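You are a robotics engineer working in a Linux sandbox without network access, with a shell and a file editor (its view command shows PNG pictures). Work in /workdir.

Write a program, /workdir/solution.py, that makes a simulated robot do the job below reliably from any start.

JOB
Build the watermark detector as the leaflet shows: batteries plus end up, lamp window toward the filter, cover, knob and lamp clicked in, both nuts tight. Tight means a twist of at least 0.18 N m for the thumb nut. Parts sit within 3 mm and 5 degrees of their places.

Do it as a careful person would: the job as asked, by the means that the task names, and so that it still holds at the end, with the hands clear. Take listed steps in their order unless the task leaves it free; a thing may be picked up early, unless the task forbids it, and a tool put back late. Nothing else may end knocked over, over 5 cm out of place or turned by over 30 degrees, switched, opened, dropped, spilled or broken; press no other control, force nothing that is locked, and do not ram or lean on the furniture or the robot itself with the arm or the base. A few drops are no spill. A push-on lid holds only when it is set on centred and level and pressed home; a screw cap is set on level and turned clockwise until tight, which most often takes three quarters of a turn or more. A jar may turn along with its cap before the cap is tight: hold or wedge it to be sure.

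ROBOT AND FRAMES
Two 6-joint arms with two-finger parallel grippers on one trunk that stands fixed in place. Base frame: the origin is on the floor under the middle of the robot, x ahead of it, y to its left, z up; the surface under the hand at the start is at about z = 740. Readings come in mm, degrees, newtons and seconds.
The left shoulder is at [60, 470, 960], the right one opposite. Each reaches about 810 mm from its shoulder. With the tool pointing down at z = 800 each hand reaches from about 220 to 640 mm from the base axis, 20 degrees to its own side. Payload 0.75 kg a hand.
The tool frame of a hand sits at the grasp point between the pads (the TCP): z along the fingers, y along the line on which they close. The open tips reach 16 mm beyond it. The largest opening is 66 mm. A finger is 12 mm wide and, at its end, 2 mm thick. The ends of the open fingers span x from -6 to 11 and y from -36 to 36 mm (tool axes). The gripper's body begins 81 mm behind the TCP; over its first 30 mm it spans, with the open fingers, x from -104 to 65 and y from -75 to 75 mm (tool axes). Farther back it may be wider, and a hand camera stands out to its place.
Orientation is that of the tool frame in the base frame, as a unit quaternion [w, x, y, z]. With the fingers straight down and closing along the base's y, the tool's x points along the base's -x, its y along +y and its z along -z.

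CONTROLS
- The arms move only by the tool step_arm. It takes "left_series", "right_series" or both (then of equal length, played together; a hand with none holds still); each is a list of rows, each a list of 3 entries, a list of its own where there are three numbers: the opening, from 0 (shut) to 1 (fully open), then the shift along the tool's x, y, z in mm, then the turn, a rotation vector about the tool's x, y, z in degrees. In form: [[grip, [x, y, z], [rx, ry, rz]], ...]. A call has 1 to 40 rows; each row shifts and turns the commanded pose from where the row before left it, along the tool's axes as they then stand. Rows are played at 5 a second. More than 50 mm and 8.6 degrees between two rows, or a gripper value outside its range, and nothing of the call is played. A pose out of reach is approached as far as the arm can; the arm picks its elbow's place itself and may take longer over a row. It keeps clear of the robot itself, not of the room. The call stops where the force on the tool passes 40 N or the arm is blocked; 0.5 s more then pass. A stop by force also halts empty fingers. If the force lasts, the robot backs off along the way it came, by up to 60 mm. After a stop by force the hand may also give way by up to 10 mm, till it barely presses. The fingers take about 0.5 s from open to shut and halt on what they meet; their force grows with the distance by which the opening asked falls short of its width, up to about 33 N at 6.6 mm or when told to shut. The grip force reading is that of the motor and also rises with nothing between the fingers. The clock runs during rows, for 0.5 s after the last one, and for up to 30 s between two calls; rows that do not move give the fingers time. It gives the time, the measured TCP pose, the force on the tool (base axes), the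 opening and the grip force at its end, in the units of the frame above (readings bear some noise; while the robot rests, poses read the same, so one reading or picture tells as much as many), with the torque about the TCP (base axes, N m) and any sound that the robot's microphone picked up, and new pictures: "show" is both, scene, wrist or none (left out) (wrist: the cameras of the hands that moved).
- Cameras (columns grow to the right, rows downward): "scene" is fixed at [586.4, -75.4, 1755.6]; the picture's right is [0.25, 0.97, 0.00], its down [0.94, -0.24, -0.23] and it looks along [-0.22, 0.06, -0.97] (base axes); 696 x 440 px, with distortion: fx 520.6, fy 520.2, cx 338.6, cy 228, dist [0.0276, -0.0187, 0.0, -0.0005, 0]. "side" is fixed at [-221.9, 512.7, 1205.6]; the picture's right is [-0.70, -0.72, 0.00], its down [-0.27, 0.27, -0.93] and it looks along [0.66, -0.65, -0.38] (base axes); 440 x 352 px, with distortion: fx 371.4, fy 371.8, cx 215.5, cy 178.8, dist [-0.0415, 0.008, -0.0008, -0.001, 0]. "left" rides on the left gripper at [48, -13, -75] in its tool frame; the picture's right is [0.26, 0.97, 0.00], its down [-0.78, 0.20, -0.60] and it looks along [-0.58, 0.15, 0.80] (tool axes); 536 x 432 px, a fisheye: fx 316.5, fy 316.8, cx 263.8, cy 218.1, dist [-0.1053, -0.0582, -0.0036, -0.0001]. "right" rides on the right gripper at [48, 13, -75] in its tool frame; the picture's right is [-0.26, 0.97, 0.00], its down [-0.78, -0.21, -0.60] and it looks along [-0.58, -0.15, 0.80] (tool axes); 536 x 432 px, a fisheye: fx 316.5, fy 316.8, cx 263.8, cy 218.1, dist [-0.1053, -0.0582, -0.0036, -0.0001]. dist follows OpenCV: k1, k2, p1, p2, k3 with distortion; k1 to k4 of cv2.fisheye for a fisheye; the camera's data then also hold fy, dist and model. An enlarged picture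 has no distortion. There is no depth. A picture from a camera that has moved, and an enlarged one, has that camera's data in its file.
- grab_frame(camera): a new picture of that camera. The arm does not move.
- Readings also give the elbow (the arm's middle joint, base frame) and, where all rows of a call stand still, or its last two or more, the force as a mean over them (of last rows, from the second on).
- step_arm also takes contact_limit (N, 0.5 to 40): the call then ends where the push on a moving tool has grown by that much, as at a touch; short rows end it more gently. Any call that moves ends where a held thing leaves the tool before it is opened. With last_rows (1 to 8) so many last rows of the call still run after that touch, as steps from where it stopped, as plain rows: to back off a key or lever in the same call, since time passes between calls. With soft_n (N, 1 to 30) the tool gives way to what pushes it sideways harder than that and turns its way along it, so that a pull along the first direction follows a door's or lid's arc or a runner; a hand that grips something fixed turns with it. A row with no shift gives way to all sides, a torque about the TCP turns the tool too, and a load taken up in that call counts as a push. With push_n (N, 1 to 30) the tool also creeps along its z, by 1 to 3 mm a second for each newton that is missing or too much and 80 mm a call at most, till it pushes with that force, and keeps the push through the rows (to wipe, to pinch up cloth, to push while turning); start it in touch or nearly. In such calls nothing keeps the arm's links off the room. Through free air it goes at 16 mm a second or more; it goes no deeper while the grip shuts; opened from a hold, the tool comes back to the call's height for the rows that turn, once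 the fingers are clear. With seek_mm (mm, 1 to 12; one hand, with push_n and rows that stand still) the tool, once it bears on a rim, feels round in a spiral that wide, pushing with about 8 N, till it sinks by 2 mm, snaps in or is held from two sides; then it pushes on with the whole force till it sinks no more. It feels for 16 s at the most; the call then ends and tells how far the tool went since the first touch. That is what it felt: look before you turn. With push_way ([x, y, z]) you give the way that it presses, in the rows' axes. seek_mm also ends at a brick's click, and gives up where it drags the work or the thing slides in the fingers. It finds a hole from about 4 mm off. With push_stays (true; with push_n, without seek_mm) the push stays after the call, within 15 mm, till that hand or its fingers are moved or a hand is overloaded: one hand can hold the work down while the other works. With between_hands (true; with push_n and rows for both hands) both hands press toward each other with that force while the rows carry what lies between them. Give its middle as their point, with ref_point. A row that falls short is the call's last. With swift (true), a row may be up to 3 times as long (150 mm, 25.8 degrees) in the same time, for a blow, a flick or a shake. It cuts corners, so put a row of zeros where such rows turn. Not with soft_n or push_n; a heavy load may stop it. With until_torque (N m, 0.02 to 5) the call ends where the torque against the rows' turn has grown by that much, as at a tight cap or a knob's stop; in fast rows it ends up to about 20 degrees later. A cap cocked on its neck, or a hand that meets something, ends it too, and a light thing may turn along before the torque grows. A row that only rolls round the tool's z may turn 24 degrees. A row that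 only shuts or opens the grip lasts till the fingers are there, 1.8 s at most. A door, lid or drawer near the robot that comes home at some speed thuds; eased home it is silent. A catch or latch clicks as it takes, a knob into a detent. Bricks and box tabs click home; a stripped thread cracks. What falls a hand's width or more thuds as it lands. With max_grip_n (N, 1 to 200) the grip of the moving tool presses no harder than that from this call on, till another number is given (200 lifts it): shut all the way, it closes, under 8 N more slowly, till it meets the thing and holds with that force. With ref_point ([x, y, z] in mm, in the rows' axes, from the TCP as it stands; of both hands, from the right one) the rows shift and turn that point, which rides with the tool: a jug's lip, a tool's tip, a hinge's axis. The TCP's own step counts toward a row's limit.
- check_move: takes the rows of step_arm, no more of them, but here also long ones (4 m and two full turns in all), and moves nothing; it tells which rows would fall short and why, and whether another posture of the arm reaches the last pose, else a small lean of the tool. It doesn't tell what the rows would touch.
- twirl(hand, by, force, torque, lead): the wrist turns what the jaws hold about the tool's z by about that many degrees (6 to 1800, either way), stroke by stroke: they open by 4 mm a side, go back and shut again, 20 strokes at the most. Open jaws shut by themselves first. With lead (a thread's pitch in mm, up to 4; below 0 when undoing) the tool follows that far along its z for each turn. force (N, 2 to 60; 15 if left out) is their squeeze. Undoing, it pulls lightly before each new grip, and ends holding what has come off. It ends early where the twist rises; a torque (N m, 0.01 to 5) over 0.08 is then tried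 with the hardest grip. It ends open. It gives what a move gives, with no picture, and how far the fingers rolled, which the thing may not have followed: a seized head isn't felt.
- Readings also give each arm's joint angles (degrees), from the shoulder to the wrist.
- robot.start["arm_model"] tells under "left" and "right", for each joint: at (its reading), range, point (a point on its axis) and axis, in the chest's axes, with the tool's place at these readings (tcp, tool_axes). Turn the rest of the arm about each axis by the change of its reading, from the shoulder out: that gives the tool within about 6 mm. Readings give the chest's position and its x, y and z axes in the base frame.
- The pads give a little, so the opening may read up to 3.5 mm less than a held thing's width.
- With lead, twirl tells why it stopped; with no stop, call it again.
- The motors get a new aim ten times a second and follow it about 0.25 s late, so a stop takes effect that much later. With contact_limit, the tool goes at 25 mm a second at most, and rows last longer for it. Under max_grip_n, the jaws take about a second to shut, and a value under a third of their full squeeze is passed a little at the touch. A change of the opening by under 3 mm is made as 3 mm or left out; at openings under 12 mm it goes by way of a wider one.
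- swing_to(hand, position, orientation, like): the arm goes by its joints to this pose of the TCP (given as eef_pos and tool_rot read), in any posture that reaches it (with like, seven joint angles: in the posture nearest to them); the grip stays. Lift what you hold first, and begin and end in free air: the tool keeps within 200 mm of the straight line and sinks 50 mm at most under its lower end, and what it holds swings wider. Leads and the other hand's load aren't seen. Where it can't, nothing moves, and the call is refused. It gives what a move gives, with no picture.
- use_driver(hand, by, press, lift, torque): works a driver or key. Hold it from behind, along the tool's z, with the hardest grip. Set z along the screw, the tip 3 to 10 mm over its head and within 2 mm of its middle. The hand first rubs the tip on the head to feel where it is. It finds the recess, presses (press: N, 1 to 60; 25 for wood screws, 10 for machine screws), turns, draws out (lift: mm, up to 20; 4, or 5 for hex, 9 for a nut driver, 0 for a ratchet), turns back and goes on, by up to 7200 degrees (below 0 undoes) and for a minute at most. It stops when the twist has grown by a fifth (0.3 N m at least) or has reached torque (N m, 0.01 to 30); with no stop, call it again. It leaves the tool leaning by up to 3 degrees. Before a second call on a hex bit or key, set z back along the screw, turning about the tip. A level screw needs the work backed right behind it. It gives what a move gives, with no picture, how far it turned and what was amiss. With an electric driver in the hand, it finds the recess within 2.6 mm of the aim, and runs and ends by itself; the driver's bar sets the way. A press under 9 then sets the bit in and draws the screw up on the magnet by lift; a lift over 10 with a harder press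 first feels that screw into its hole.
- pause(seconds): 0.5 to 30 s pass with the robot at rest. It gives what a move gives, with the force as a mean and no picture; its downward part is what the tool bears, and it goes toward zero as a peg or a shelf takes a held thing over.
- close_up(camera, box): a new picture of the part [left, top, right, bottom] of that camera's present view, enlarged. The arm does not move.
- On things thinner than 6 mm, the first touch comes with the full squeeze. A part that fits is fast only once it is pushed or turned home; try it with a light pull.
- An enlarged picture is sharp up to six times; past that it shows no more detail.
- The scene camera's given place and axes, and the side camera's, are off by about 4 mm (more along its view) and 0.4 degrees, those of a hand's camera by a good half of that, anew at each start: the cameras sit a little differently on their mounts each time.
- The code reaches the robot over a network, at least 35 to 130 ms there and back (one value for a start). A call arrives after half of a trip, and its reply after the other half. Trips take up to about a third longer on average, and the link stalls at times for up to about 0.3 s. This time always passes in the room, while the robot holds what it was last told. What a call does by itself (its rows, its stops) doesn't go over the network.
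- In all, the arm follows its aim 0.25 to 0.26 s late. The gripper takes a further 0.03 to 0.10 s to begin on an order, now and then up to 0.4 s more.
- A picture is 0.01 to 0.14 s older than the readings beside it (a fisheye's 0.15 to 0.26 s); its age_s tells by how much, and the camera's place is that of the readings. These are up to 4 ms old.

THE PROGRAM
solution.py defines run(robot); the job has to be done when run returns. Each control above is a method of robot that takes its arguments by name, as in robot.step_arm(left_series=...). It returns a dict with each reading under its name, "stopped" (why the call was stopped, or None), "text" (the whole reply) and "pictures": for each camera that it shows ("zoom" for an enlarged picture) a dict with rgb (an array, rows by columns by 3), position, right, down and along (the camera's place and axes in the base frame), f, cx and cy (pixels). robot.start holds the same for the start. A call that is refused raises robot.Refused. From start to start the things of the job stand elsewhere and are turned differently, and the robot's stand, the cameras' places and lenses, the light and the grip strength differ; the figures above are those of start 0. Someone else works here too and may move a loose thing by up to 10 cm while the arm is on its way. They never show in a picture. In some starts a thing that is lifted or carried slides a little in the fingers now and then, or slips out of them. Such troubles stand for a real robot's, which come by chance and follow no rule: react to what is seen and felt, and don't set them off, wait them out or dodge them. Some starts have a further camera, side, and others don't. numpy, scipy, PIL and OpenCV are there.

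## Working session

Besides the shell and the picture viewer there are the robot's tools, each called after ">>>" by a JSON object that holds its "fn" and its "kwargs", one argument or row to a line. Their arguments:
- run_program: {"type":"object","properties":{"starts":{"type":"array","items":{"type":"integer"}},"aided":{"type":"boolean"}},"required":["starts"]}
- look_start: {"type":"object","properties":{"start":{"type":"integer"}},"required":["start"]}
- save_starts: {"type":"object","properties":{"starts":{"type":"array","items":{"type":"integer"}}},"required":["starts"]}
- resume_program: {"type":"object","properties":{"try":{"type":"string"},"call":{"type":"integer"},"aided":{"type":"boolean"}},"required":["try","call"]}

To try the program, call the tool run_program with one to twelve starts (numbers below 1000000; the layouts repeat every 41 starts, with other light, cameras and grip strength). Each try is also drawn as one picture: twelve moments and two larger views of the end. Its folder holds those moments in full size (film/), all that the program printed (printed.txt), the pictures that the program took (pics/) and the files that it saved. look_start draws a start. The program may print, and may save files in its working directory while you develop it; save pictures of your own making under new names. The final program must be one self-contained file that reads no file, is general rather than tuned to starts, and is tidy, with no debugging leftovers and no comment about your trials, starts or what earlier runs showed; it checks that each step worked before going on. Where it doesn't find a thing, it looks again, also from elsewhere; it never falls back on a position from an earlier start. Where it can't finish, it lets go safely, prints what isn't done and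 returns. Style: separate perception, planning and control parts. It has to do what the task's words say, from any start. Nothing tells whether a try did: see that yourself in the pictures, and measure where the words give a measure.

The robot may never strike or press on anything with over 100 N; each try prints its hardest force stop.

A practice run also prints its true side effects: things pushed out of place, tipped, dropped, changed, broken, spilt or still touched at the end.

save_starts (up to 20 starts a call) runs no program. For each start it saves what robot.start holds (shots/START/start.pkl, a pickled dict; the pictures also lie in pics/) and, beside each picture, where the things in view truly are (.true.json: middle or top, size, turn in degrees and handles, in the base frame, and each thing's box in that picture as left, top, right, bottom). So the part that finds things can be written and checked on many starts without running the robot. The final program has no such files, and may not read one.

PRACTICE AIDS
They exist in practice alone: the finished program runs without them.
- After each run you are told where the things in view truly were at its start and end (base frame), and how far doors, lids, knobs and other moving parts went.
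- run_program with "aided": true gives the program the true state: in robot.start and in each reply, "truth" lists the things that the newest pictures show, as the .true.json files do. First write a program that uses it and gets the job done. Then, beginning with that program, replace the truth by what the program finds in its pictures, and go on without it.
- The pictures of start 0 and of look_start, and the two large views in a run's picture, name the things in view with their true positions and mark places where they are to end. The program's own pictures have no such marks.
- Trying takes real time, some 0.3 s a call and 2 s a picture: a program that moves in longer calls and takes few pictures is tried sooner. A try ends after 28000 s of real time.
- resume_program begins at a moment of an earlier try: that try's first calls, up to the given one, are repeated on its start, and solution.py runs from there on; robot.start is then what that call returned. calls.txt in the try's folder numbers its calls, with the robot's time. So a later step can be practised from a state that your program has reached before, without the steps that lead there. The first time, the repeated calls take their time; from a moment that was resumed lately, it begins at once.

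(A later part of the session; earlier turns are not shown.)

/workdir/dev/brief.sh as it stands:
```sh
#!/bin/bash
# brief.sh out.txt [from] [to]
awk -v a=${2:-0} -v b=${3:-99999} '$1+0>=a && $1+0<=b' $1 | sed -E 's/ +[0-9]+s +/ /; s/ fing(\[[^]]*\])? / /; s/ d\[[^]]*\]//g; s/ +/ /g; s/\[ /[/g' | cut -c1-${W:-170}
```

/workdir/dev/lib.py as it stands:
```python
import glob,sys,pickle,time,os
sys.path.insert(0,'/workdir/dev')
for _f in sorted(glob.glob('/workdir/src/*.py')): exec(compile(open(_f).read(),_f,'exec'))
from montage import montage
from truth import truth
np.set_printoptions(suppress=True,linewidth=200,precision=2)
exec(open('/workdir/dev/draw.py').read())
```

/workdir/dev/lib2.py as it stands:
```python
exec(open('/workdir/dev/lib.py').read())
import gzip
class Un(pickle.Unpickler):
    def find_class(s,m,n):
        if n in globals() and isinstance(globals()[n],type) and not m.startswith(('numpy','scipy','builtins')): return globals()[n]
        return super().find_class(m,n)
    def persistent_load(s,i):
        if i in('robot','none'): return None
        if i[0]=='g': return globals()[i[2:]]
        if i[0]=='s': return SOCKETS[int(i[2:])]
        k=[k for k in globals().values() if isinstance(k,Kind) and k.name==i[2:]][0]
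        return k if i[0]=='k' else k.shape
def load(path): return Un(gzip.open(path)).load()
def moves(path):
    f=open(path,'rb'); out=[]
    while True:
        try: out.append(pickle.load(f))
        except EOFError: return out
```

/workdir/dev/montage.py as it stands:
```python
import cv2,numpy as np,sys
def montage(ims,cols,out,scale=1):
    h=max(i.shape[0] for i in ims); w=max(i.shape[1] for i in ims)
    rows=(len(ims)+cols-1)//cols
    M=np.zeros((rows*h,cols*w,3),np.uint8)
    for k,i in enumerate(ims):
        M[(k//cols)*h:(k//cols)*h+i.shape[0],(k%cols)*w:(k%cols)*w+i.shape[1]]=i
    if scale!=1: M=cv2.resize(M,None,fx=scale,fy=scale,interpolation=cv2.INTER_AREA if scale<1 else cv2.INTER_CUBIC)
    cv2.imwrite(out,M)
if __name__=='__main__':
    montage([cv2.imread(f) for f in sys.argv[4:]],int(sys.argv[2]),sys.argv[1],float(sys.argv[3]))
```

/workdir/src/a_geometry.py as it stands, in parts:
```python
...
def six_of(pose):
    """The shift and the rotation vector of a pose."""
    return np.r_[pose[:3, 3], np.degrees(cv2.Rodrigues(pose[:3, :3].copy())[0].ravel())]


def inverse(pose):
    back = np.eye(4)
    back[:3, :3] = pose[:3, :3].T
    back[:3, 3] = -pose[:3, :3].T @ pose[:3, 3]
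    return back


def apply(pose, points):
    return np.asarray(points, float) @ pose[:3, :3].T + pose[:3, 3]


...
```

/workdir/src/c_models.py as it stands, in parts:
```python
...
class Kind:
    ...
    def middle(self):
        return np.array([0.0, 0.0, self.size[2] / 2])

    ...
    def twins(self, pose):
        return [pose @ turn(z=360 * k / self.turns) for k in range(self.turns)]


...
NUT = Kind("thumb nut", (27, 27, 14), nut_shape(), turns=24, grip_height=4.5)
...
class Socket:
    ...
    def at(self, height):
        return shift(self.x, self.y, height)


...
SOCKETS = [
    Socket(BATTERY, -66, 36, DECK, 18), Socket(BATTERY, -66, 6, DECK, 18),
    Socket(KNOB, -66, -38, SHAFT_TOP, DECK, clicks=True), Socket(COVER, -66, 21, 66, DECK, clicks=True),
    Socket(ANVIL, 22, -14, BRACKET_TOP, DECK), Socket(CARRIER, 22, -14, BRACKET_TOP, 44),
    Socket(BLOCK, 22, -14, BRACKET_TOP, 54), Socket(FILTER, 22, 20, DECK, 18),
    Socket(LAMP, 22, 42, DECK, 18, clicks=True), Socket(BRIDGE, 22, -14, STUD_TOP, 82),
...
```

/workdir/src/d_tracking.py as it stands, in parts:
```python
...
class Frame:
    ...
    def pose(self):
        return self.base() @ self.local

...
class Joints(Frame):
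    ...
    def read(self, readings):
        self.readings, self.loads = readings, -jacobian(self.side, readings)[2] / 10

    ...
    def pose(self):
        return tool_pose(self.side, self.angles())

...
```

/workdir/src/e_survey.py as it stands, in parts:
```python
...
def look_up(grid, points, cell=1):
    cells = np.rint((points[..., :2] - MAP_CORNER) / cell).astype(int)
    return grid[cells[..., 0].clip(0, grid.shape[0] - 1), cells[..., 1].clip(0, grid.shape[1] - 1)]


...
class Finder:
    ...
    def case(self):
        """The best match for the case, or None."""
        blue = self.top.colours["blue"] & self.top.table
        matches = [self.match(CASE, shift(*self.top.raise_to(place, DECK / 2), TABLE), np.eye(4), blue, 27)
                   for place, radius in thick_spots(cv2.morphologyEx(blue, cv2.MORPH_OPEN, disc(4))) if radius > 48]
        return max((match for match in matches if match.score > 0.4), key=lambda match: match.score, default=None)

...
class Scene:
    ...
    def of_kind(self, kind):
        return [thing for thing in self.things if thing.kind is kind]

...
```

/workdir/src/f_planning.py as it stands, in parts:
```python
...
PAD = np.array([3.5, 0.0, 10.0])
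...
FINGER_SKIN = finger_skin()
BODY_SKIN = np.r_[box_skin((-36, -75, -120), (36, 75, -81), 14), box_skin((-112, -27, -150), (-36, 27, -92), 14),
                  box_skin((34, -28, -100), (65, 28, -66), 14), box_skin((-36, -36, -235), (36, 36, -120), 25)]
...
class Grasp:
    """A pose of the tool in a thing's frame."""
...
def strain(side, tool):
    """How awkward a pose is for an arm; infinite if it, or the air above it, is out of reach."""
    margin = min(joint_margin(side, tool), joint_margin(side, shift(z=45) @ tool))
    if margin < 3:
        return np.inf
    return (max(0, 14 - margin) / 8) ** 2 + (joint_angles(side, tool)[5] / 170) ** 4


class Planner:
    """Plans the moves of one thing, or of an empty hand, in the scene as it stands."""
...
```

View /workdir/view/a.jpg

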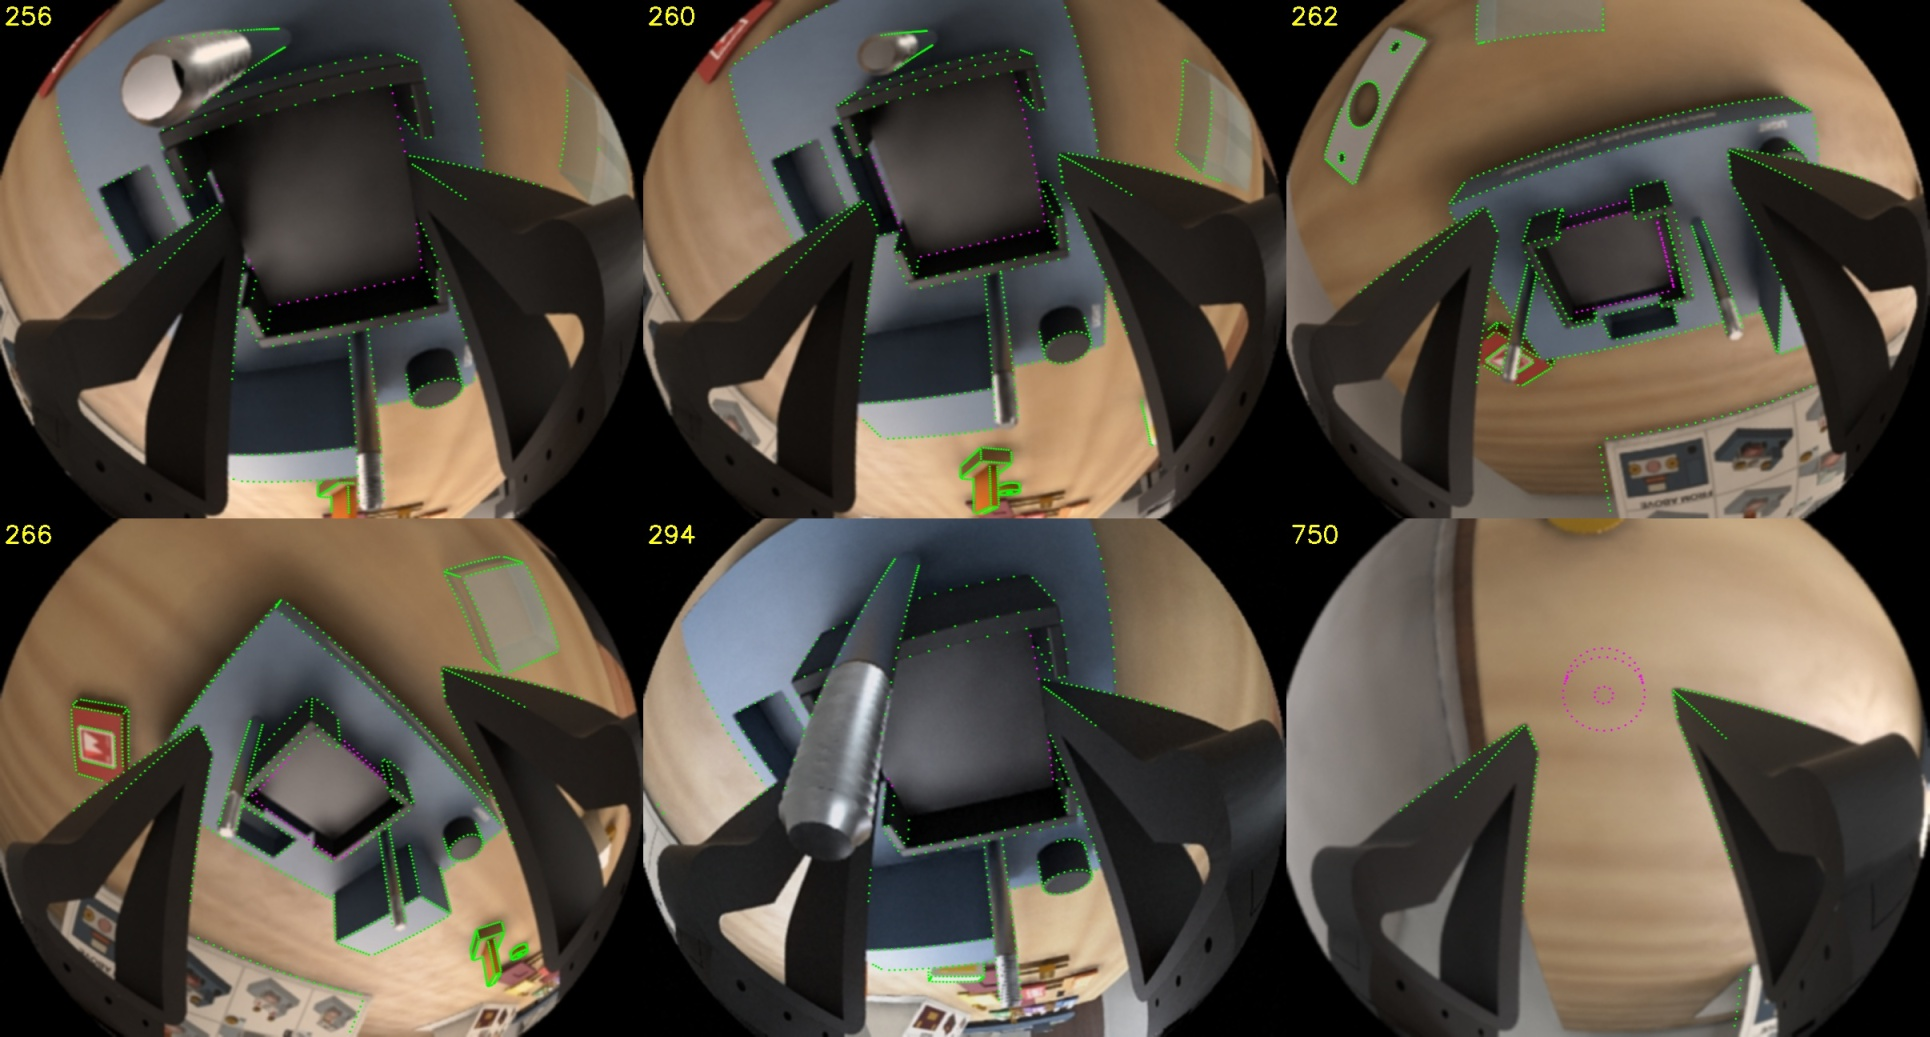

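```bash
cd /workdir && sed -n 1,100p runs/016_start2/calls.txt | cut -c1-110 | awk 'NR<40 || NR%4==0'; W=200 dev/brief.sh runs/016_start2/out.txt 188 222;  W=200 dev/brief.sh runs/016_start2/out.txt 381 440; grep -c . runs/016_start*/calls.txt; grep -n 'survey' runs/016_start{0,4,11}/out.txt | head -20 | cut -c1-100
```

```text
1 2.0 s swing_to
2 3.6 s swing_to
3 3.7 s grab_frame
4 4.9 s close_up
5 5.9 s close_up
6 6.1 s close_up
7 6.3 s close_up
8 6.5 s close_up
9 6.6 s close_up
10 6.8 s close_up
11 7.0 s close_up
12 7.1 s close_up
13 7.3 s close_up
14 7.6 s close_up
15 7.7 s close_up
16 7.9 s close_up
17 8.1 s close_up
18 8.2 s close_up
19 8.4 s close_up
20 8.6 s close_up
21 8.7 s close_up
22 8.9 s close_up
23 9.1 s close_up
24 9.3 s close_up
25 9.5 s close_up
26 9.7 s close_up
27 9.8 s close_up
28 10.0 s close_up
29 10.2 s close_up
30 10.4 s close_up
31 10.5 s close_up
32 10.7 s close_up
33 10.9 s close_up
34 11.0 s close_up
35 11.2 s close_up
36 11.3 s close_up
37 11.5 s close_up
38 11.7 s close_up
39 11.8 s close_up
40 12.0 s close_up
44 12.6 s close_up
48 13.3 s close_up
52 13.9 s close_up
56 14.7 s close_up
60 15.3 s close_up
64 16.0 s close_up
68 16.7 s close_up
72 17.4 s close_up
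76 18.1 s close_up
80 18.9 s close_up
84 19.5 s close_up
88 20.3 s close_up
92 22.5 s close_up
96 25.2 s close_up
100 32.9 s grab_frame
 188 SET_DOWN right nut None
 190 look r case[0.0, 0.7] seen5 nut[0.94]
 193 dip 4.0 moved [0.78 0.61 -0.15] F [-5. -2.1 12.1]
 195 fingers 40 -> 40.6 F [-0.7 0.8 -0.1]
 197 look r case[0.0, 0.0] seen3 nut[0.75]
 197 RELOCATE right nut w27 lean35 direct0 nut
 197 TAKE right nut w27 lean35 direct0
 199 look r case[0.0, 0.0] seen1 nut[0.88]
 200 trim [0.51 0.04 0.2 ] -> [0.51 0.04 0.2 ] n 0 h -3.5
 202 look r case[0.0, 0.0] seen1 nut[0.83]
 203 trim [1.07 -0.57 -0.01] -> [-0.4 0.31 -0.11] n 1 h 7.3
 204 dip 7.3 moved [0.66 0.6 -3.91] F [-6.4 -3.6 1.6]
 206 trim [-1.96 -0.84 -0.2 ] -> [-0.18 0.46 0.06] n 2 h 1.6
 207 dip 1.6 moved [0.17 -0.23 -0.01] F [-5.2 -2.5 0.7]
 207 trim [-0.35 0.69 0.11] -> [-0.35 0.69 0.11] n 0 h 1.6
 208 dip 1.6 moved [0.25 -0.01 -0.21] F [0.9 0.4 1.7]
 209 fingers 0 -> 25.2 F [-0.6 -0.9 3.6]
 211 look r case[0.0, 0.0] seen1 nut[0.94]
 212 SET_DOWN right nut None
 214 look r case[0.0, 0.0] seen2 nut[0.87]
 216 dip 4.0 moved [-0.06 -0.78 -1.92] F [-2. 0.1 1.5]
 217 dip 4.0 moved [-1.15 -0.8 -1.84] F [-4.1 -1.8 5.6]
 218 dip 4.0 moved [0.57 0.07 0.04] F [-2.9 -1.8 6.3]
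 220 fingers 40 -> 40.1 F [2.2 0.7 -1.8]
 222 look r case[0.0, 0.0] seen2 nut[0.85]
 222 FIT batte
 222 TAKE right batte w26 lean0 direct1
 381 look r case[0.85] seen4 cover[1.0] incase[-66.1 20.7 31.7] lean0.5 yaw-0.0 TRUE[-66.7 20.7] z32.0 t0
 381 FIT plate
 381 TAKE right plate w44 lean0 direct1
 383 look r case[1.0] seen4 plate[0.79]
 384 trim [-1.92 -1.35 0.08] -> [-1.92 -1.35 0.08] n 0 h -2.6
 386 look r case[1.0] seen4 plate[0.88]
 389 trim [-0.82 -0.43 -0.06] -> [0.22 0.37 0.01] n 3 h -1.5
 390 fingers 0 -> 43.4 F [0.8 0.1 3.8]
 392 look r case[1.0] seen3 plate[0.84]
 393 SET_DOWN right plate
 395 look r case[1.0] seen5 plate[0.95]
 398 dip 4.0 moved [0.5 0.18 -0.41] F [-1.4 0.1 14.8]
 400 fingers 58 -> 58.6 F [-1.8 -1.5 0.1]
 402 look r case[0.98] seen6 plate[0.98]
 402 TAKE right plate w44 lean0 direct1
 404 look r case[0.98] seen7 plate[0.94]
 405 trim [-2.1 -1. -0.01] -> [-2.1 -1. -0.01] n 0 h 1.4
 407 look r case[0.94] seen5 plate[0.98]
 408 trim [-1.58 -0.21 -0.11] -> [0.18 0.27 -0.08] n 1 h 2.6
 409 dip 2.6 moved [-2.89 -1.37 -3.11] F [-0.1 -0.7 0.9]
 411 trim [1.8 0.9 0.04] -> [-0.4 0.4 -0.38] n 2 h -1.5
 412 fingers 0 -> 43.4 F [0.5 1.1 3.6]
 414 look r case[1.0] seen6 plate[0.73]
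 415 SET_DOWN right plate
 417 look r case[1.0] seen5 plate[0.91]
 420 dip 4.0 moved [-0.1 -0.29 -0.85] F [-0.2 -0.4 8.3]
 422 fingers 58 -> 58.6 F [-2.5 -1.1 0.2]
 424 look r case[0.98] seen6 plate[0.99]
 424 TAKE right plate w44 lean0 direct1
 426 look r case[1.0] seen7 plate[0.97]
 427 trim [-1.71 -0.36 -0.38] -> [-1.71 -0.36 -0.38] n 0 h 1.7
 429 look r case[0.94] seen6 plate[0.99]
 432 trim [-0.87 0.58 -0.21] -> [0. 0.02 0.44] n 3 h 1.6
 433 dip 1.6 moved [0.96 0.37 -1.07] F [0.7 -0.6 1.5]
 435 trim [-1.39 -0.61 0.41] -> [-0.31 -0.31 0.17] n 2 h 0.1
 436 fingers 0 -> 43.4 F [-0.8 -1.4 3.8]
 438 look r case[1.0] seen6 plate[0.79]
 439 ENTER right plate [22. -14. 32.]
runs/016_start0/calls.txt:123
runs/016_start11/calls.txt:324
runs/016_start2/calls.txt:1054
runs/016_start4/calls.txt:287
runs/016_start0/out.txt:3:  13     4s   survey bridg:0:2 cover:0:3 block:0:1 batte:0:1 lamp:0:3 nut:
runs/016_start0/out.txt:62: 100   149s   survey MISSING ['case'] ODD [('detector case', [371.0, -40.
runs/016_start0/out.txt:65: 105   149s   survey MISSING ['case'] ODD [('detector case', [371.0, -40.
runs/016_start0/out.txt:68: 109   149s   survey MISSING ['case'] ODD [('detector case', [371.0, -40.
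runs/016_start0/out.txt:71: 114   149s   survey MISSING ['case'] ODD [('detector case', [371.0, -40.
runs/016_start0/out.txt:74: 118   149s   survey MISSING ['case'] ODD [('detector case', [371.0, -40.
runs/016_start0/out.txt:77: 123   149s   survey MISSING ['case'] ODD [('detector case', [371.0, -40.
runs/016_start4/out.txt:3:  12     3s   survey block:0:8 bridg:0:8 nut:0:9 lamp:0:9 nut:0:9 filte:0:
runs/016_start4/out.txt:195: 272   373s   survey MISSING ['case'] ODD [('detector case', [434.0, -15
runs/016_start4/out.txt:198: 275   373s   survey MISSING ['case'] ODD [('detector case', [434.0, -15
runs/016_start4/out.txt:201: 278   373s   survey MISSING ['case'] ODD [('detector case', [434.0, -15
runs/016_start4/out.txt:204: 281   373s   survey MISSING ['case'] ODD [('detector case', [434.0, -15
runs/016_start4/out.txt:207: 284   373s   survey MISSING ['case'] ODD [('detector case', [434.0, -15
runs/016_start4/out.txt:210: 287   373s   survey MISSING ['case'] ODD [('detector case', [434.0, -15
runs/016_start11/out.txt:3:  23     3s   survey bridg:0:11 nut:0:9 nut:0:10 plate:0:9 block:0:7 filt
runs/016_start11/out.txt:193: 310   379s   survey MISSING ['case'] ODD [('detector case', [385.0, 60
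runs/016_start11/out.txt:196: 313   379s   survey MISSING ['case'] ODD [('detector case', [385.0, 60
runs/016_start11/out.txt:199: 316   379s   survey MISSING ['case'] ODD [('detector case', [385.0, 60
runs/016_start11/out.txt:202: 318   379s   survey MISSING ['case'] ODD [('detector case', [385.0, 60
runs/016_start11/out.txt:205: 321   379s   survey MISSING ['case'] ODD [('detector case', [385.0, 60
```

```bash
cd /workdir && ls runs/016_start2/ runs/016_start2/pics | head -40; ls runs/016_start2/pics | wc -l; du -sh runs; df -h . | tail -1; cat runs/016_start2/pics/*004*.json | head -c 900
```

```text
runs/016_start2/:
calls.txt
film
film.png
moves.pkl
out.txt
ov
pics
printed.txt
solution.py
st

runs/016_start2/pics:
000_left.json
000_left.png
000_right.json
000_right.png
000_scene.json
000_scene.png
000_side.json
000_side.png
003_scene.json
003_scene.png
004_zoom.json
004_zoom.png
005_zoom.json
005_zoom.png
006_zoom.json
006_zoom.png
007_zoom.json
007_zoom.png
008_zoom.json
008_zoom.png
009_zoom.json
009_zoom.png
010_zoom.json
010_zoom.png
011_zoom.json
011_zoom.png
012_zoom.json
1146
1.4G	runs
/dev/vda        252G  3.0G   79G   4% /
{"position": [333.7, 200.5, 1731.0], "right": [-0.9707, -0.2402, 0.0], "down": [-0.2282, 0.9223, -0.312], "along": [0.0749, -0.3029, -0.9501], "f": 1504.7, "cx": 479.7, "cy": 266.1, "age_s": 0.015}{"position": [333.7, 200.5, 1731.0], "right": [-0.9707, -0.2402, 0.0], "down": [-0.2282, 0.9223, -0.312], "along": [0.0749, -0.3029, -0.9501], "f": 1192.9, "cx": 666.8, "cy": 22.3, "age_s": 0.021}
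```

```bash
cd /workdir && python3 dev/montage.py view/a.jpg 3 0.9 runs/016_start2/pics/{003_scene,005_zoom,010_zoom,040_zoom,060_zoom}.png $(ls runs/016_start2/pics/75[3-6]_scene.png)
```

```text
ls: cannot access 'runs/016_start2/pics/75[3-6]_scene.png': No such file or directory
```

View /workdir/view/a.jpg

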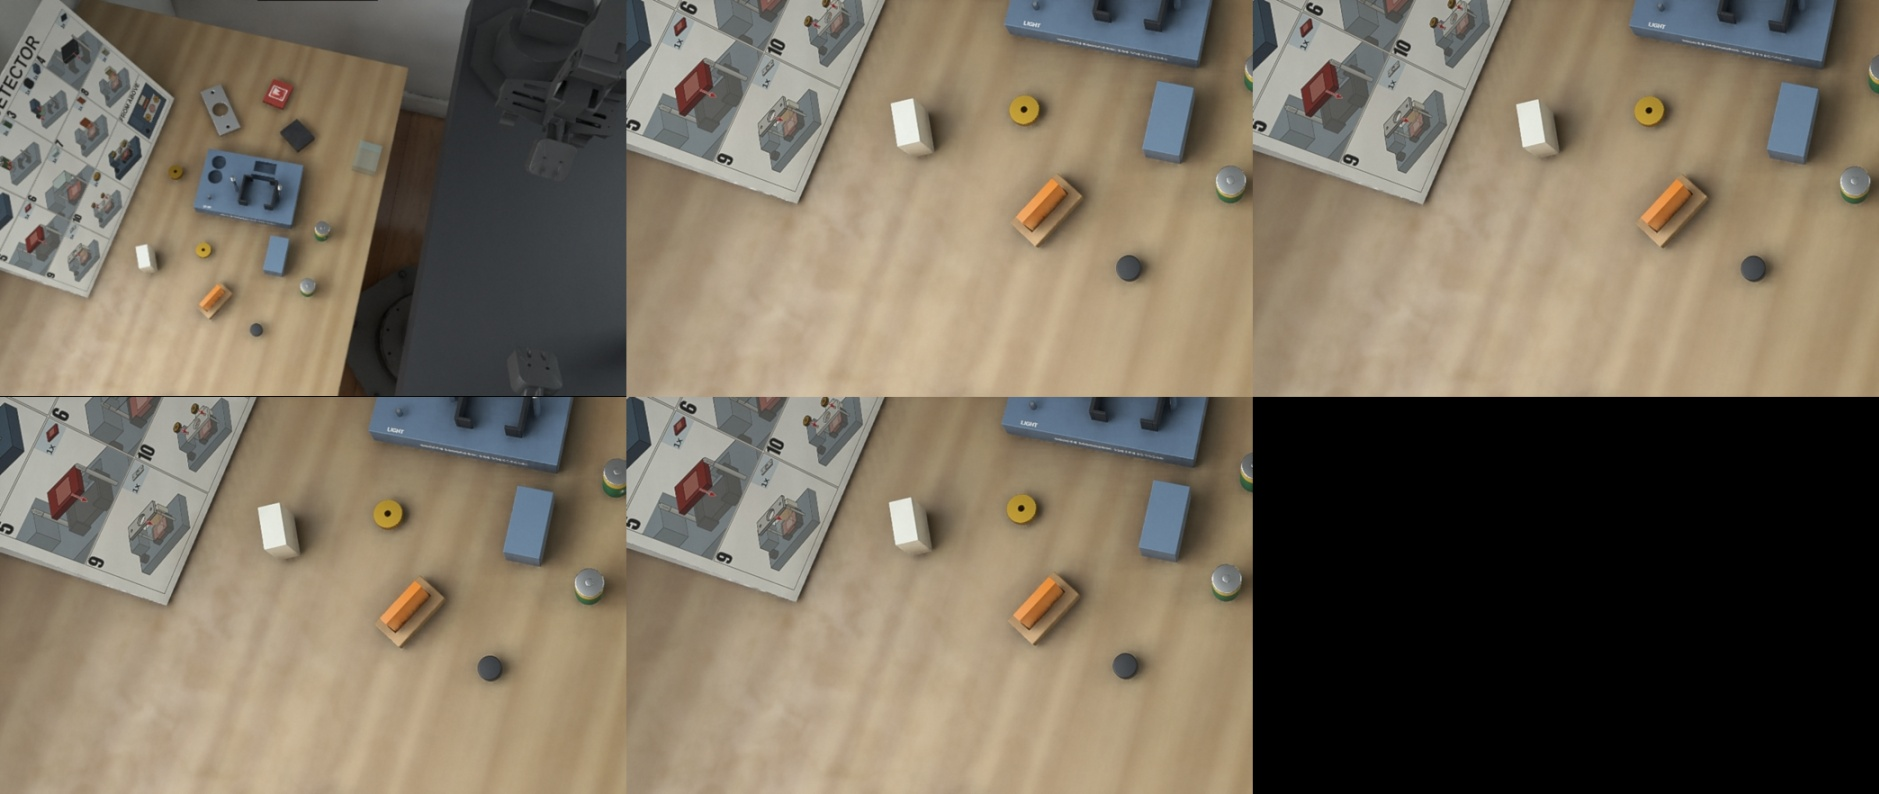

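```bash
cd /workdir && cat > /tmp/a.py <<'E'
exec(open('/workdir/dev/lib2.py').read())
prev=None
for f in sorted(glob.glob('/workdir/runs/016_start2/st/look*.pkl')):
    n=int(f[-8:-4])
    if n<160: continue
    sc,hand,focus,pic,T=load(f)
    o=(str([t.middle()[:2].round(-1) for t in sc.of_kind(NUT)]),str([x['centre'] for x in T if x['name']==NUT.name]))
    if o!=prev and (n<230 or n>640 or '-4' in o[1] or '-3' in o[1]): print(n,[t.middle()[:2].round() for t in sc.of_kind(NUT)],o[1])
    prev=o
E
python3 /tmp/a.py | head -60; ls runs/016_start2/pics | tail -3
```

```text
162 [array([561.,  21.]), array([ 658., -116.])] [[561.0, 19.0, 747.0], [659.0, -115.0, 747.0]]
168 [array([560.,  22.]), array([ 657., -115.])] [[561.0, 19.0, 747.0], [659.0, -115.0, 747.0]]
187 [array([559.,  20.]), array([ 657., -115.])] [[560.0, 19.0, 777.0], [659.0, -115.0, 747.0]]
190 [array([ 417., -364.]), array([ 657., -115.])] [[417.0, -367.0, 769.0], [659.0, -115.0, 747.0]]
197 [array([ 416., -363.]), array([ 657., -114.])] [[417.0, -363.0, 747.0], [659.0, -115.0, 747.0]]
211 [array([ 416., -363.]), array([ 658., -115.])] [[417.0, -363.0, 747.0], [660.0, -116.0, 780.0]]
214 [array([ 416., -363.]), array([ 463., -412.])] [[417.0, -363.0, 747.0], [464.0, -411.0, 765.0]]
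222 [array([ 416., -363.]), array([ 462., -414.])] [[417.0, -363.0, 747.0], [464.0, -414.0, 747.0]]
227 [array([ 415., -363.]), array([ 461., -414.])] [[417.0, -363.0, 747.0], [464.0, -414.0, 747.0]]
441 [array([ 415., -365.]), array([ 460., -413.])] [[417.0, -363.0, 747.0], [464.0, -414.0, 747.0]]
443 [array([ 415., -365.]), array([ 460., -413.])] [[417.0, -363.0, 747.0], [464.0, -414.0, 747.0]]
657 [array([ 412., -363.]), array([ 459., -412.])] [[416.0, -364.0, 775.0], [464.0, -414.0, 747.0]]
660 [array([ 409., -104.]), array([ 459., -412.])] [[413.0, -105.0, 870.0], [464.0, -414.0, 747.0]]
662 [array([ 408., -105.]), array([ 459., -412.])] [[411.0, -106.0, 857.0], [464.0, -414.0, 747.0]]
672 [array([ 407., -105.]), array([ 459., -412.])] [[411.0, -106.0, 851.0], [464.0, -414.0, 747.0]]
674 [array([ 408., -105.]), array([ 459., -412.])] [[411.0, -106.0, 845.0], [464.0, -414.0, 747.0]]
680 [array([ 407., -106.]), array([ 459., -412.])] [[411.0, -106.0, 843.0], [464.0, -414.0, 747.0]]
693 [array([ 407., -105.]), array([ 459., -413.])] [[412.0, -107.0, 843.0], [464.0, -414.0, 747.0]]
701 [array([ 408., -106.]), array([ 459., -413.])] [[413.0, -108.0, 842.0], [464.0, -414.0, 747.0]]
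707 [array([ 409., -107.]), array([ 459., -413.])] [[413.0, -108.0, 841.0], [464.0, -414.0, 747.0]]
718 [array([ 410., -107.]), array([ 459., -413.])] [[413.0, -108.0, 840.0], [464.0, -414.0, 747.0]]
727 [array([ 410., -108.]), array([ 459., -413.])] [[413.0, -108.0, 839.0], [464.0, -414.0, 747.0]]
736 [array([ 410., -107.]), array([ 459., -413.])] [[414.0, -108.0, 839.0], [464.0, -414.0, 747.0]]
750 [array([ 410., -107.]), array([ 459., -413.])] [[392.0, -418.0, 747.0]]
998_scene.png
999_zoom.json
999_zoom.png
```

```bash
cd /workdir && cat > /tmp/a.py <<'E'
exec(open('/workdir/dev/lib2.py').read())
for n in (395,417,441):
    sc,hand,focus,pic,T=load(f'/workdir/runs/016_start2/st/look{n:04d}.pkl')
    g=Grasp(inverse(focus.local),44.4); print(six_of(g.tool), apply(g.tool,PAD), apply(g.tool,[4,0,16]))
    pl=Planner(sc,focus); so=SOCKETS[4]
    for seat in so.kind.twins(so.at(so.seat)):
        tool=sc.case.pose()@seat@g.tool; gap=51.4
        f=apply(tool, FINGER_SKIN + np.sign(FINGER_SKIN) * [0, gap / 2, 0]); bad=f[:,2]<look_up(pl.obstacles.tight,f)
        b=apply(tool,BODY_SKIN); bb=b[:,2]<=look_up(pl.obstacles.wide,b)
        print(strain('right',tool),apply(inverse(sc.case.pose()),f[bad]),apply(inverse(sc.case.pose()),b[bb]))
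E
python3 /tmp/a.py; python3 dev/montage.py view/a.jpg 3 0.8 runs/016_start2/ov/{0383,0386,0392,0395,0414,0438}.jpg
```

```text
[  -3.1    -0.22   17.64 -179.28    0.11   -0.36] [ 0.44 -0.1   7.65] [ 0.97 -0.02  1.66]
0.005174217531122534 [[ 18.14 -39.73  33.31]
 [ 28.14 -39.74  33.36]
 [ 23.14 -39.73  33.34]
 [ 28.14 -41.44  33.33]
 [ 18.14 -41.43  33.29]
 [ 23.14 -41.43  33.31]] []
0.39384185548277323 [[25.86 11.73 33.31]
 [25.86 13.43 33.29]
 [20.86 13.43 33.31]] []
[  -3.27    0.     16.92 -179.78    0.2    -2.34] [0.49 0.03 7.01] [1.14 0.05 1.03]
0.004571195649442564 [[ 18.29 -39.65  32.81]
 [ 28.29 -39.67  33.07]
 [ 23.29 -39.66  32.94]
 [ 28.28 -41.37  33.07]
 [ 18.29 -41.35  32.81]
 [ 23.29 -41.36  32.94]
 [ 18.4   11.77  33.  ]
 [ 28.4   11.75  33.26]
 [ 23.4   11.76  33.13]
 [ 28.4   13.45  33.26]
 [ 18.4   13.47  33.  ]
 [ 23.4   13.46  33.13]] []
0.3760688947014484 [[ 25.71  11.65  32.81]
 [ 15.71  11.67  33.07]
 [ 20.71  11.66  32.94]
 [ 15.72  13.37  33.07]
 [ 25.71  13.35  32.81]
 [ 20.71  13.36  32.94]
 [ 25.6  -39.77  33.  ]
 [ 20.6  -39.76  33.13]
 [ 25.6  -41.47  33.  ]
 [ 20.6  -41.46  33.13]] []
[ -3.91   0.16  18.78 179.67  -0.63   1.8 ] [-0.21  0.08  8.85] [0.41 0.04 2.86]
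0.004586418633377688 [] []
0.37120606567343756 [] []
```

View /workdir/view/a.jpg

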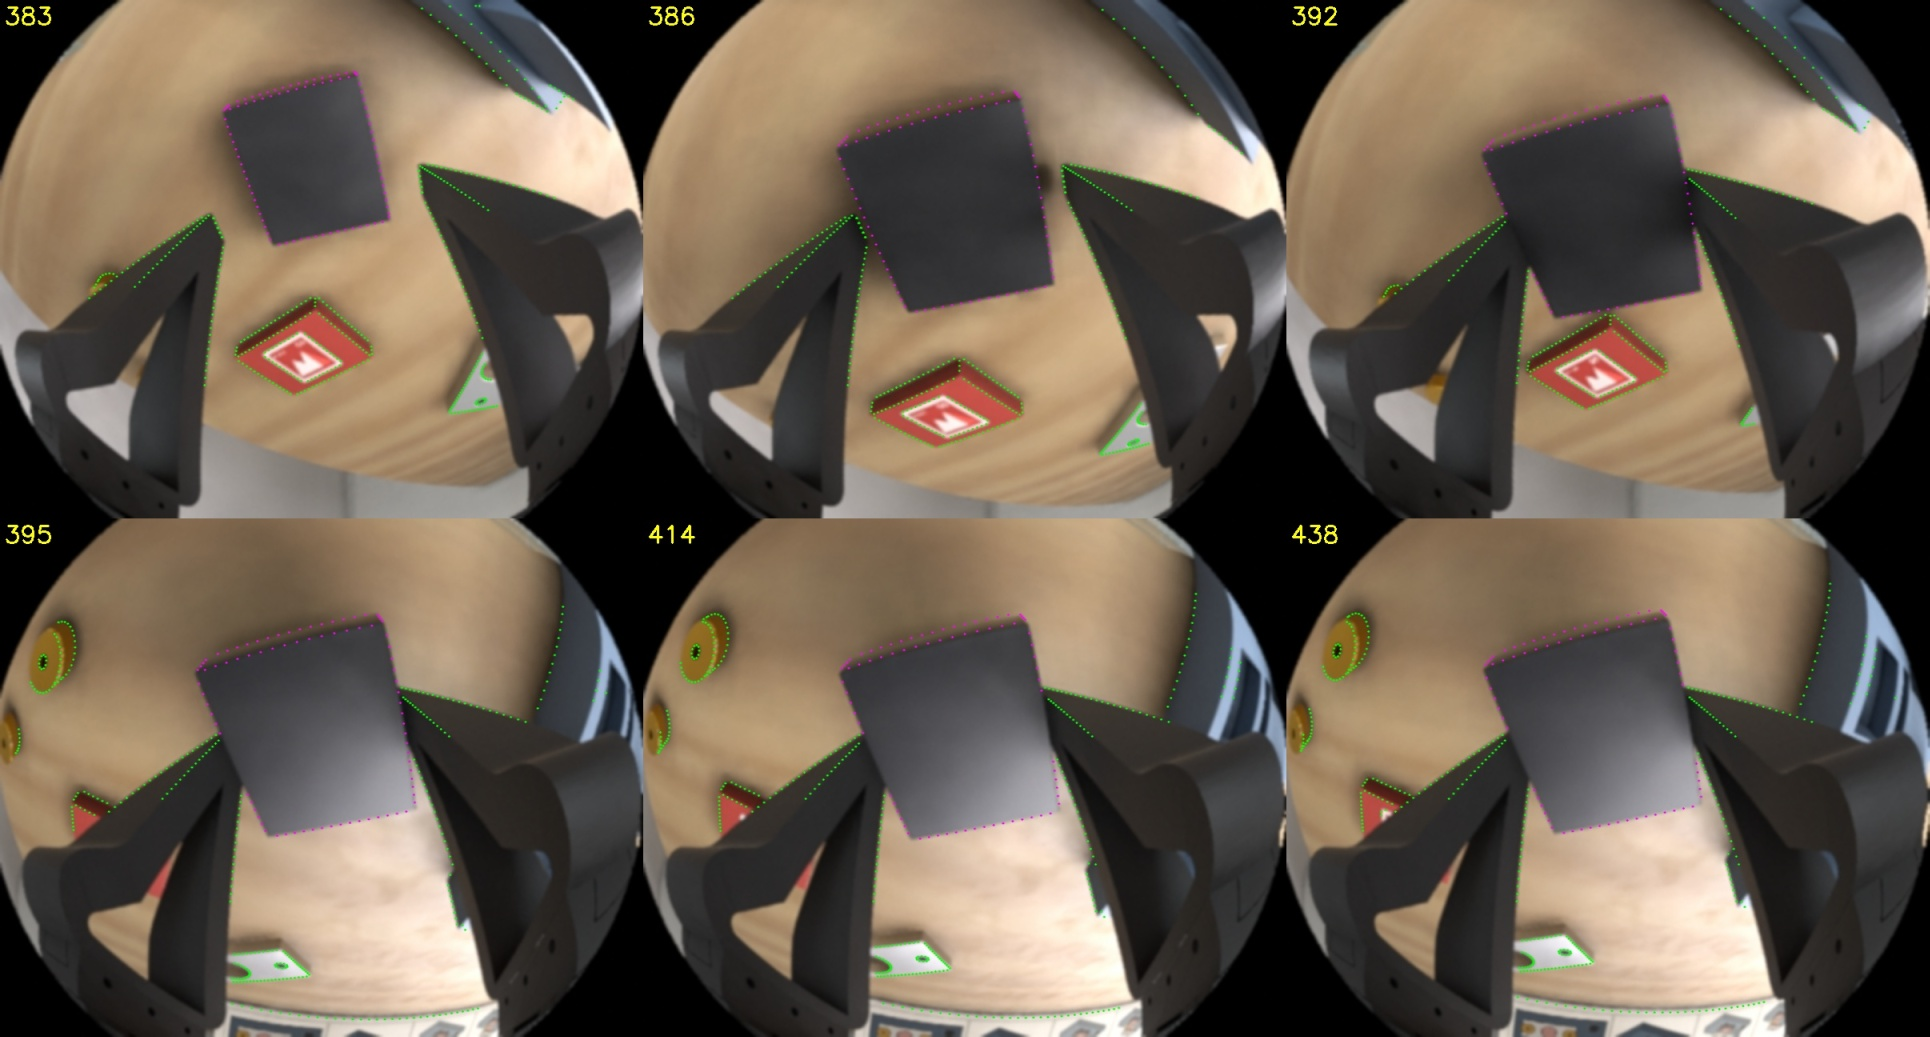

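```bash
cd /workdir && awk '$1>=658 && $1<=730' runs/016_start2/out.txt | sed -E 's/ +[0-9]+s +/ /; s/ +/ /g; s/\[ /[/g' | cut -c1-190
```

```text
 658 ENTER right nut [-20. -14. 91.]
 660 look r fing case[0.0, 0.0] d[0.9 0.4 -0.7] seen6 nut[0.96] d[0.1 -0.1 0.4 -0.7 -1.3 0. ] incase[-22. -14.1 123.4] lean1.7 yaw60.2 TRUE[-22.1 -14.5] z123.0 t1
 662 look r fing case[0.89] d[0.4 0.3 0.1] seen6 nut[0.96] d[0.1 -0.1 -0. -0.3 -0.7 -0. ] incase[-20.4 -14.4 109.9] lean0.8 yaw59.4 TRUE[-20. -13.6] z109.0 t2
 670 trim [0.52 0.5 0.56] -> [-0.12 0.53 0.57] n 8 h 3.2
 671 dip 8.2 moved [-0.69 -0.07 -3.73] F [0.6 0.7 4.8]
 672 look r fing case[0.94] d[-0.4 -0.4 0.2] seen6 nut[1.0] d[-0.1 0. 0. -0.1 0.1 -0. ] incase[-19.6 -14. 103.6] lean0.4 yaw59.3 TRUE[-20. -13.6] z103.0 t3
 673 rub nut moved [0.67 0.25 -6. ] F [-0.7 -0.1 0.4]
 673 dip -1.4 moved [0. 0. 0.] F [-0.7 -0.1 0.4]
 674 look r fing case[0.94] d[-0.2 0.2 0.2] seen6 nut[0.98] d[-0.1 0. 0.3 -0.1 -0.2 -0. ] incase[-20.2 -13.8 98.1] lean0.4 yaw59.9 TRUE[-20. -13.6] z97.0 t3
 675 dip 4.0 moved [-0. -0.1 -0.92] F [-3.9 -2.1 6.4]
 676 roll 119 of 120 False T 0.07 gap 25.6
 678 fingers 34 -> 33.5 F [1.1 0.2 -0.6]
 680 look r fing[0.89] case[0.88] d[0.8 0.5 -0.7] seen6 nut[0.89] d[-0.7 0.5 -0.1 4.4 2.6 -0.1] incase[-19.2 -12.8 94.9] lean1.7 yaw-58.9 TRUE[-20. -13.6] z96.0 t0
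 680 RUN_DOWN nut
 680 SCREW nut 5.669267590029176 0.15
 683 look r fing[0.89] case[0.94] d[0.5 -0.6 0.5] seen6
 685 look r fing[0.94] case[0.94] d[-0.1 0.2 0. ] seen6 nut[0.88] d[-0.1 -0.3 -0.5 0.6 -0.3 -0. ] incase[-19.6 -13.9 96.3] lean0.7 yaw-58.9 TRUE[-20. -13.6] z96.0 t0
 687 trim [0.23 -1.38 0. ] -> [-0.26 -0.03 -0.36] n 2 h -0.1
 689 fingers 0 -> 25.0 F [-1.2 0.1 0.8]
 690 roll 298 of 299 False T 0.03 gap 25.0
 691 fingers 40 -> 40.0 F [-0.6 -0.2 -0.2]
 693 look r fing[0.96] case[0.0, 0.96] d[0.8 2.3 -0.3] seen6 nut[0.94] d[1. -0. -0.4 0.2 -0.1 3.3] incase[-19.7 -14. 95.6] lean0.9 yaw-58.9 TRUE[-20. -13.6] z96.0 t0
 695 trim [-1.48 -0.9 0. ] -> [-0.13 -0. -0.61] n 2 h -0.4
 697 fingers 0 -> 25.0 F [0.4 1.4 -0.3]
 698 roll 300 of 300 False T 0.02 gap 25.0
 699 fingers 40 -> 40.0 F [0.1 -0.2 -1.2]
 701 look r fing[0.94] case[0.0, 0.99] d[0.1 -0.5 -0.2] seen6 nut[0.97] d[1.5 0.4 -0.5 0.4 -0.3 -4.3] incase[-19.9 -13.8 95. ] lean1.4 yaw-58.9 TRUE[-20.8 -13.9] z95.0 t0
 701 trim [-0.26 -0.23 0. ] -> [-0.26 -0.23 0. ] n 0 h 0.1
 703 fingers 0 -> 25.0 F [-1. -0.6 -0.4]
 704 roll 299 of 300 False T 0.01 gap 25.0
 705 fingers 40 -> 40.0 F [-0.6 -2.3 0.5]
 707 look r fing[0.96] case[0.0, 0.9] d[1.5 2.6 0.1] seen6 nut[0.94] d[1.2 0.5 -0.9 0.2 -0.2 4.3] incase[-20.1 -13.7 94.2] lean1.6 yaw-58.9 TRUE[-19.8 -14. ] z94.0 t0
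 711 trim [-1.29 -1.83 0. ] -> [0.1 -0.07 -0.62] n 4 h 2.4
 712 dip 2.4 moved [-0.9 -0.77 -2.08] F [1.4 0. 0.5]
 712 trim [0.69 0.39 -0.61] -> [0.69 0.39 -0.61] n 0 h 0.3
 714 fingers 0 -> 25.0 F [-3.3 -3.5 -0.1]
 715 roll 300 of 300 False T 0.01 gap 25.0
 716 fingers 40 -> 40.0 F [0. 0.2 -0.5]
 718 look r fing[0.97] case[0.94] d[-0.5 0.3 -0.2] seen6 nut[0.98] d[0.1 -0.4 -0.5 0. -0.2 0. ] incase[-20.2 -13.8 93.4] lean1.7 yaw-59.0 TRUE[-19.8 -14. ] z93.0 t0
 720 trim [-1.4 -0.63 0. ] -> [0.11 -0.47 -0.53] n 2 h 1.5
 721 dip 1.5 moved [0. -0.87 -2.49] F [0.1 -0.6 1. ]
 721 trim [-0.26 0.02 -0.45] -> [-0.26 0.02 -0.45] n 0 h -1.0
 723 fingers 0 -> 25.0 F [-2.1 -1.6 -0.2]
 724 roll 299 of 300 False T 0.01 gap 25.0
 725 fingers 40 -> 40.0 F [1.7 1.1 0.1]
 727 look r fing[0.97] case[0.94] d[-0.3 -0.5 0.2] seen6 nut[0.91] d[-0.4 -0.1 -1.1 -0.1 0. -0.3] incase[-20.1 -13.9 92.5] lean1.7 yaw-59.0 TRUE[-19.8 -14. ] z92.0 t0
 730 trim [-2.16 -0.04 0. ] -> [-0.42 -0.33 -0.68] n 3 h 0.7
```

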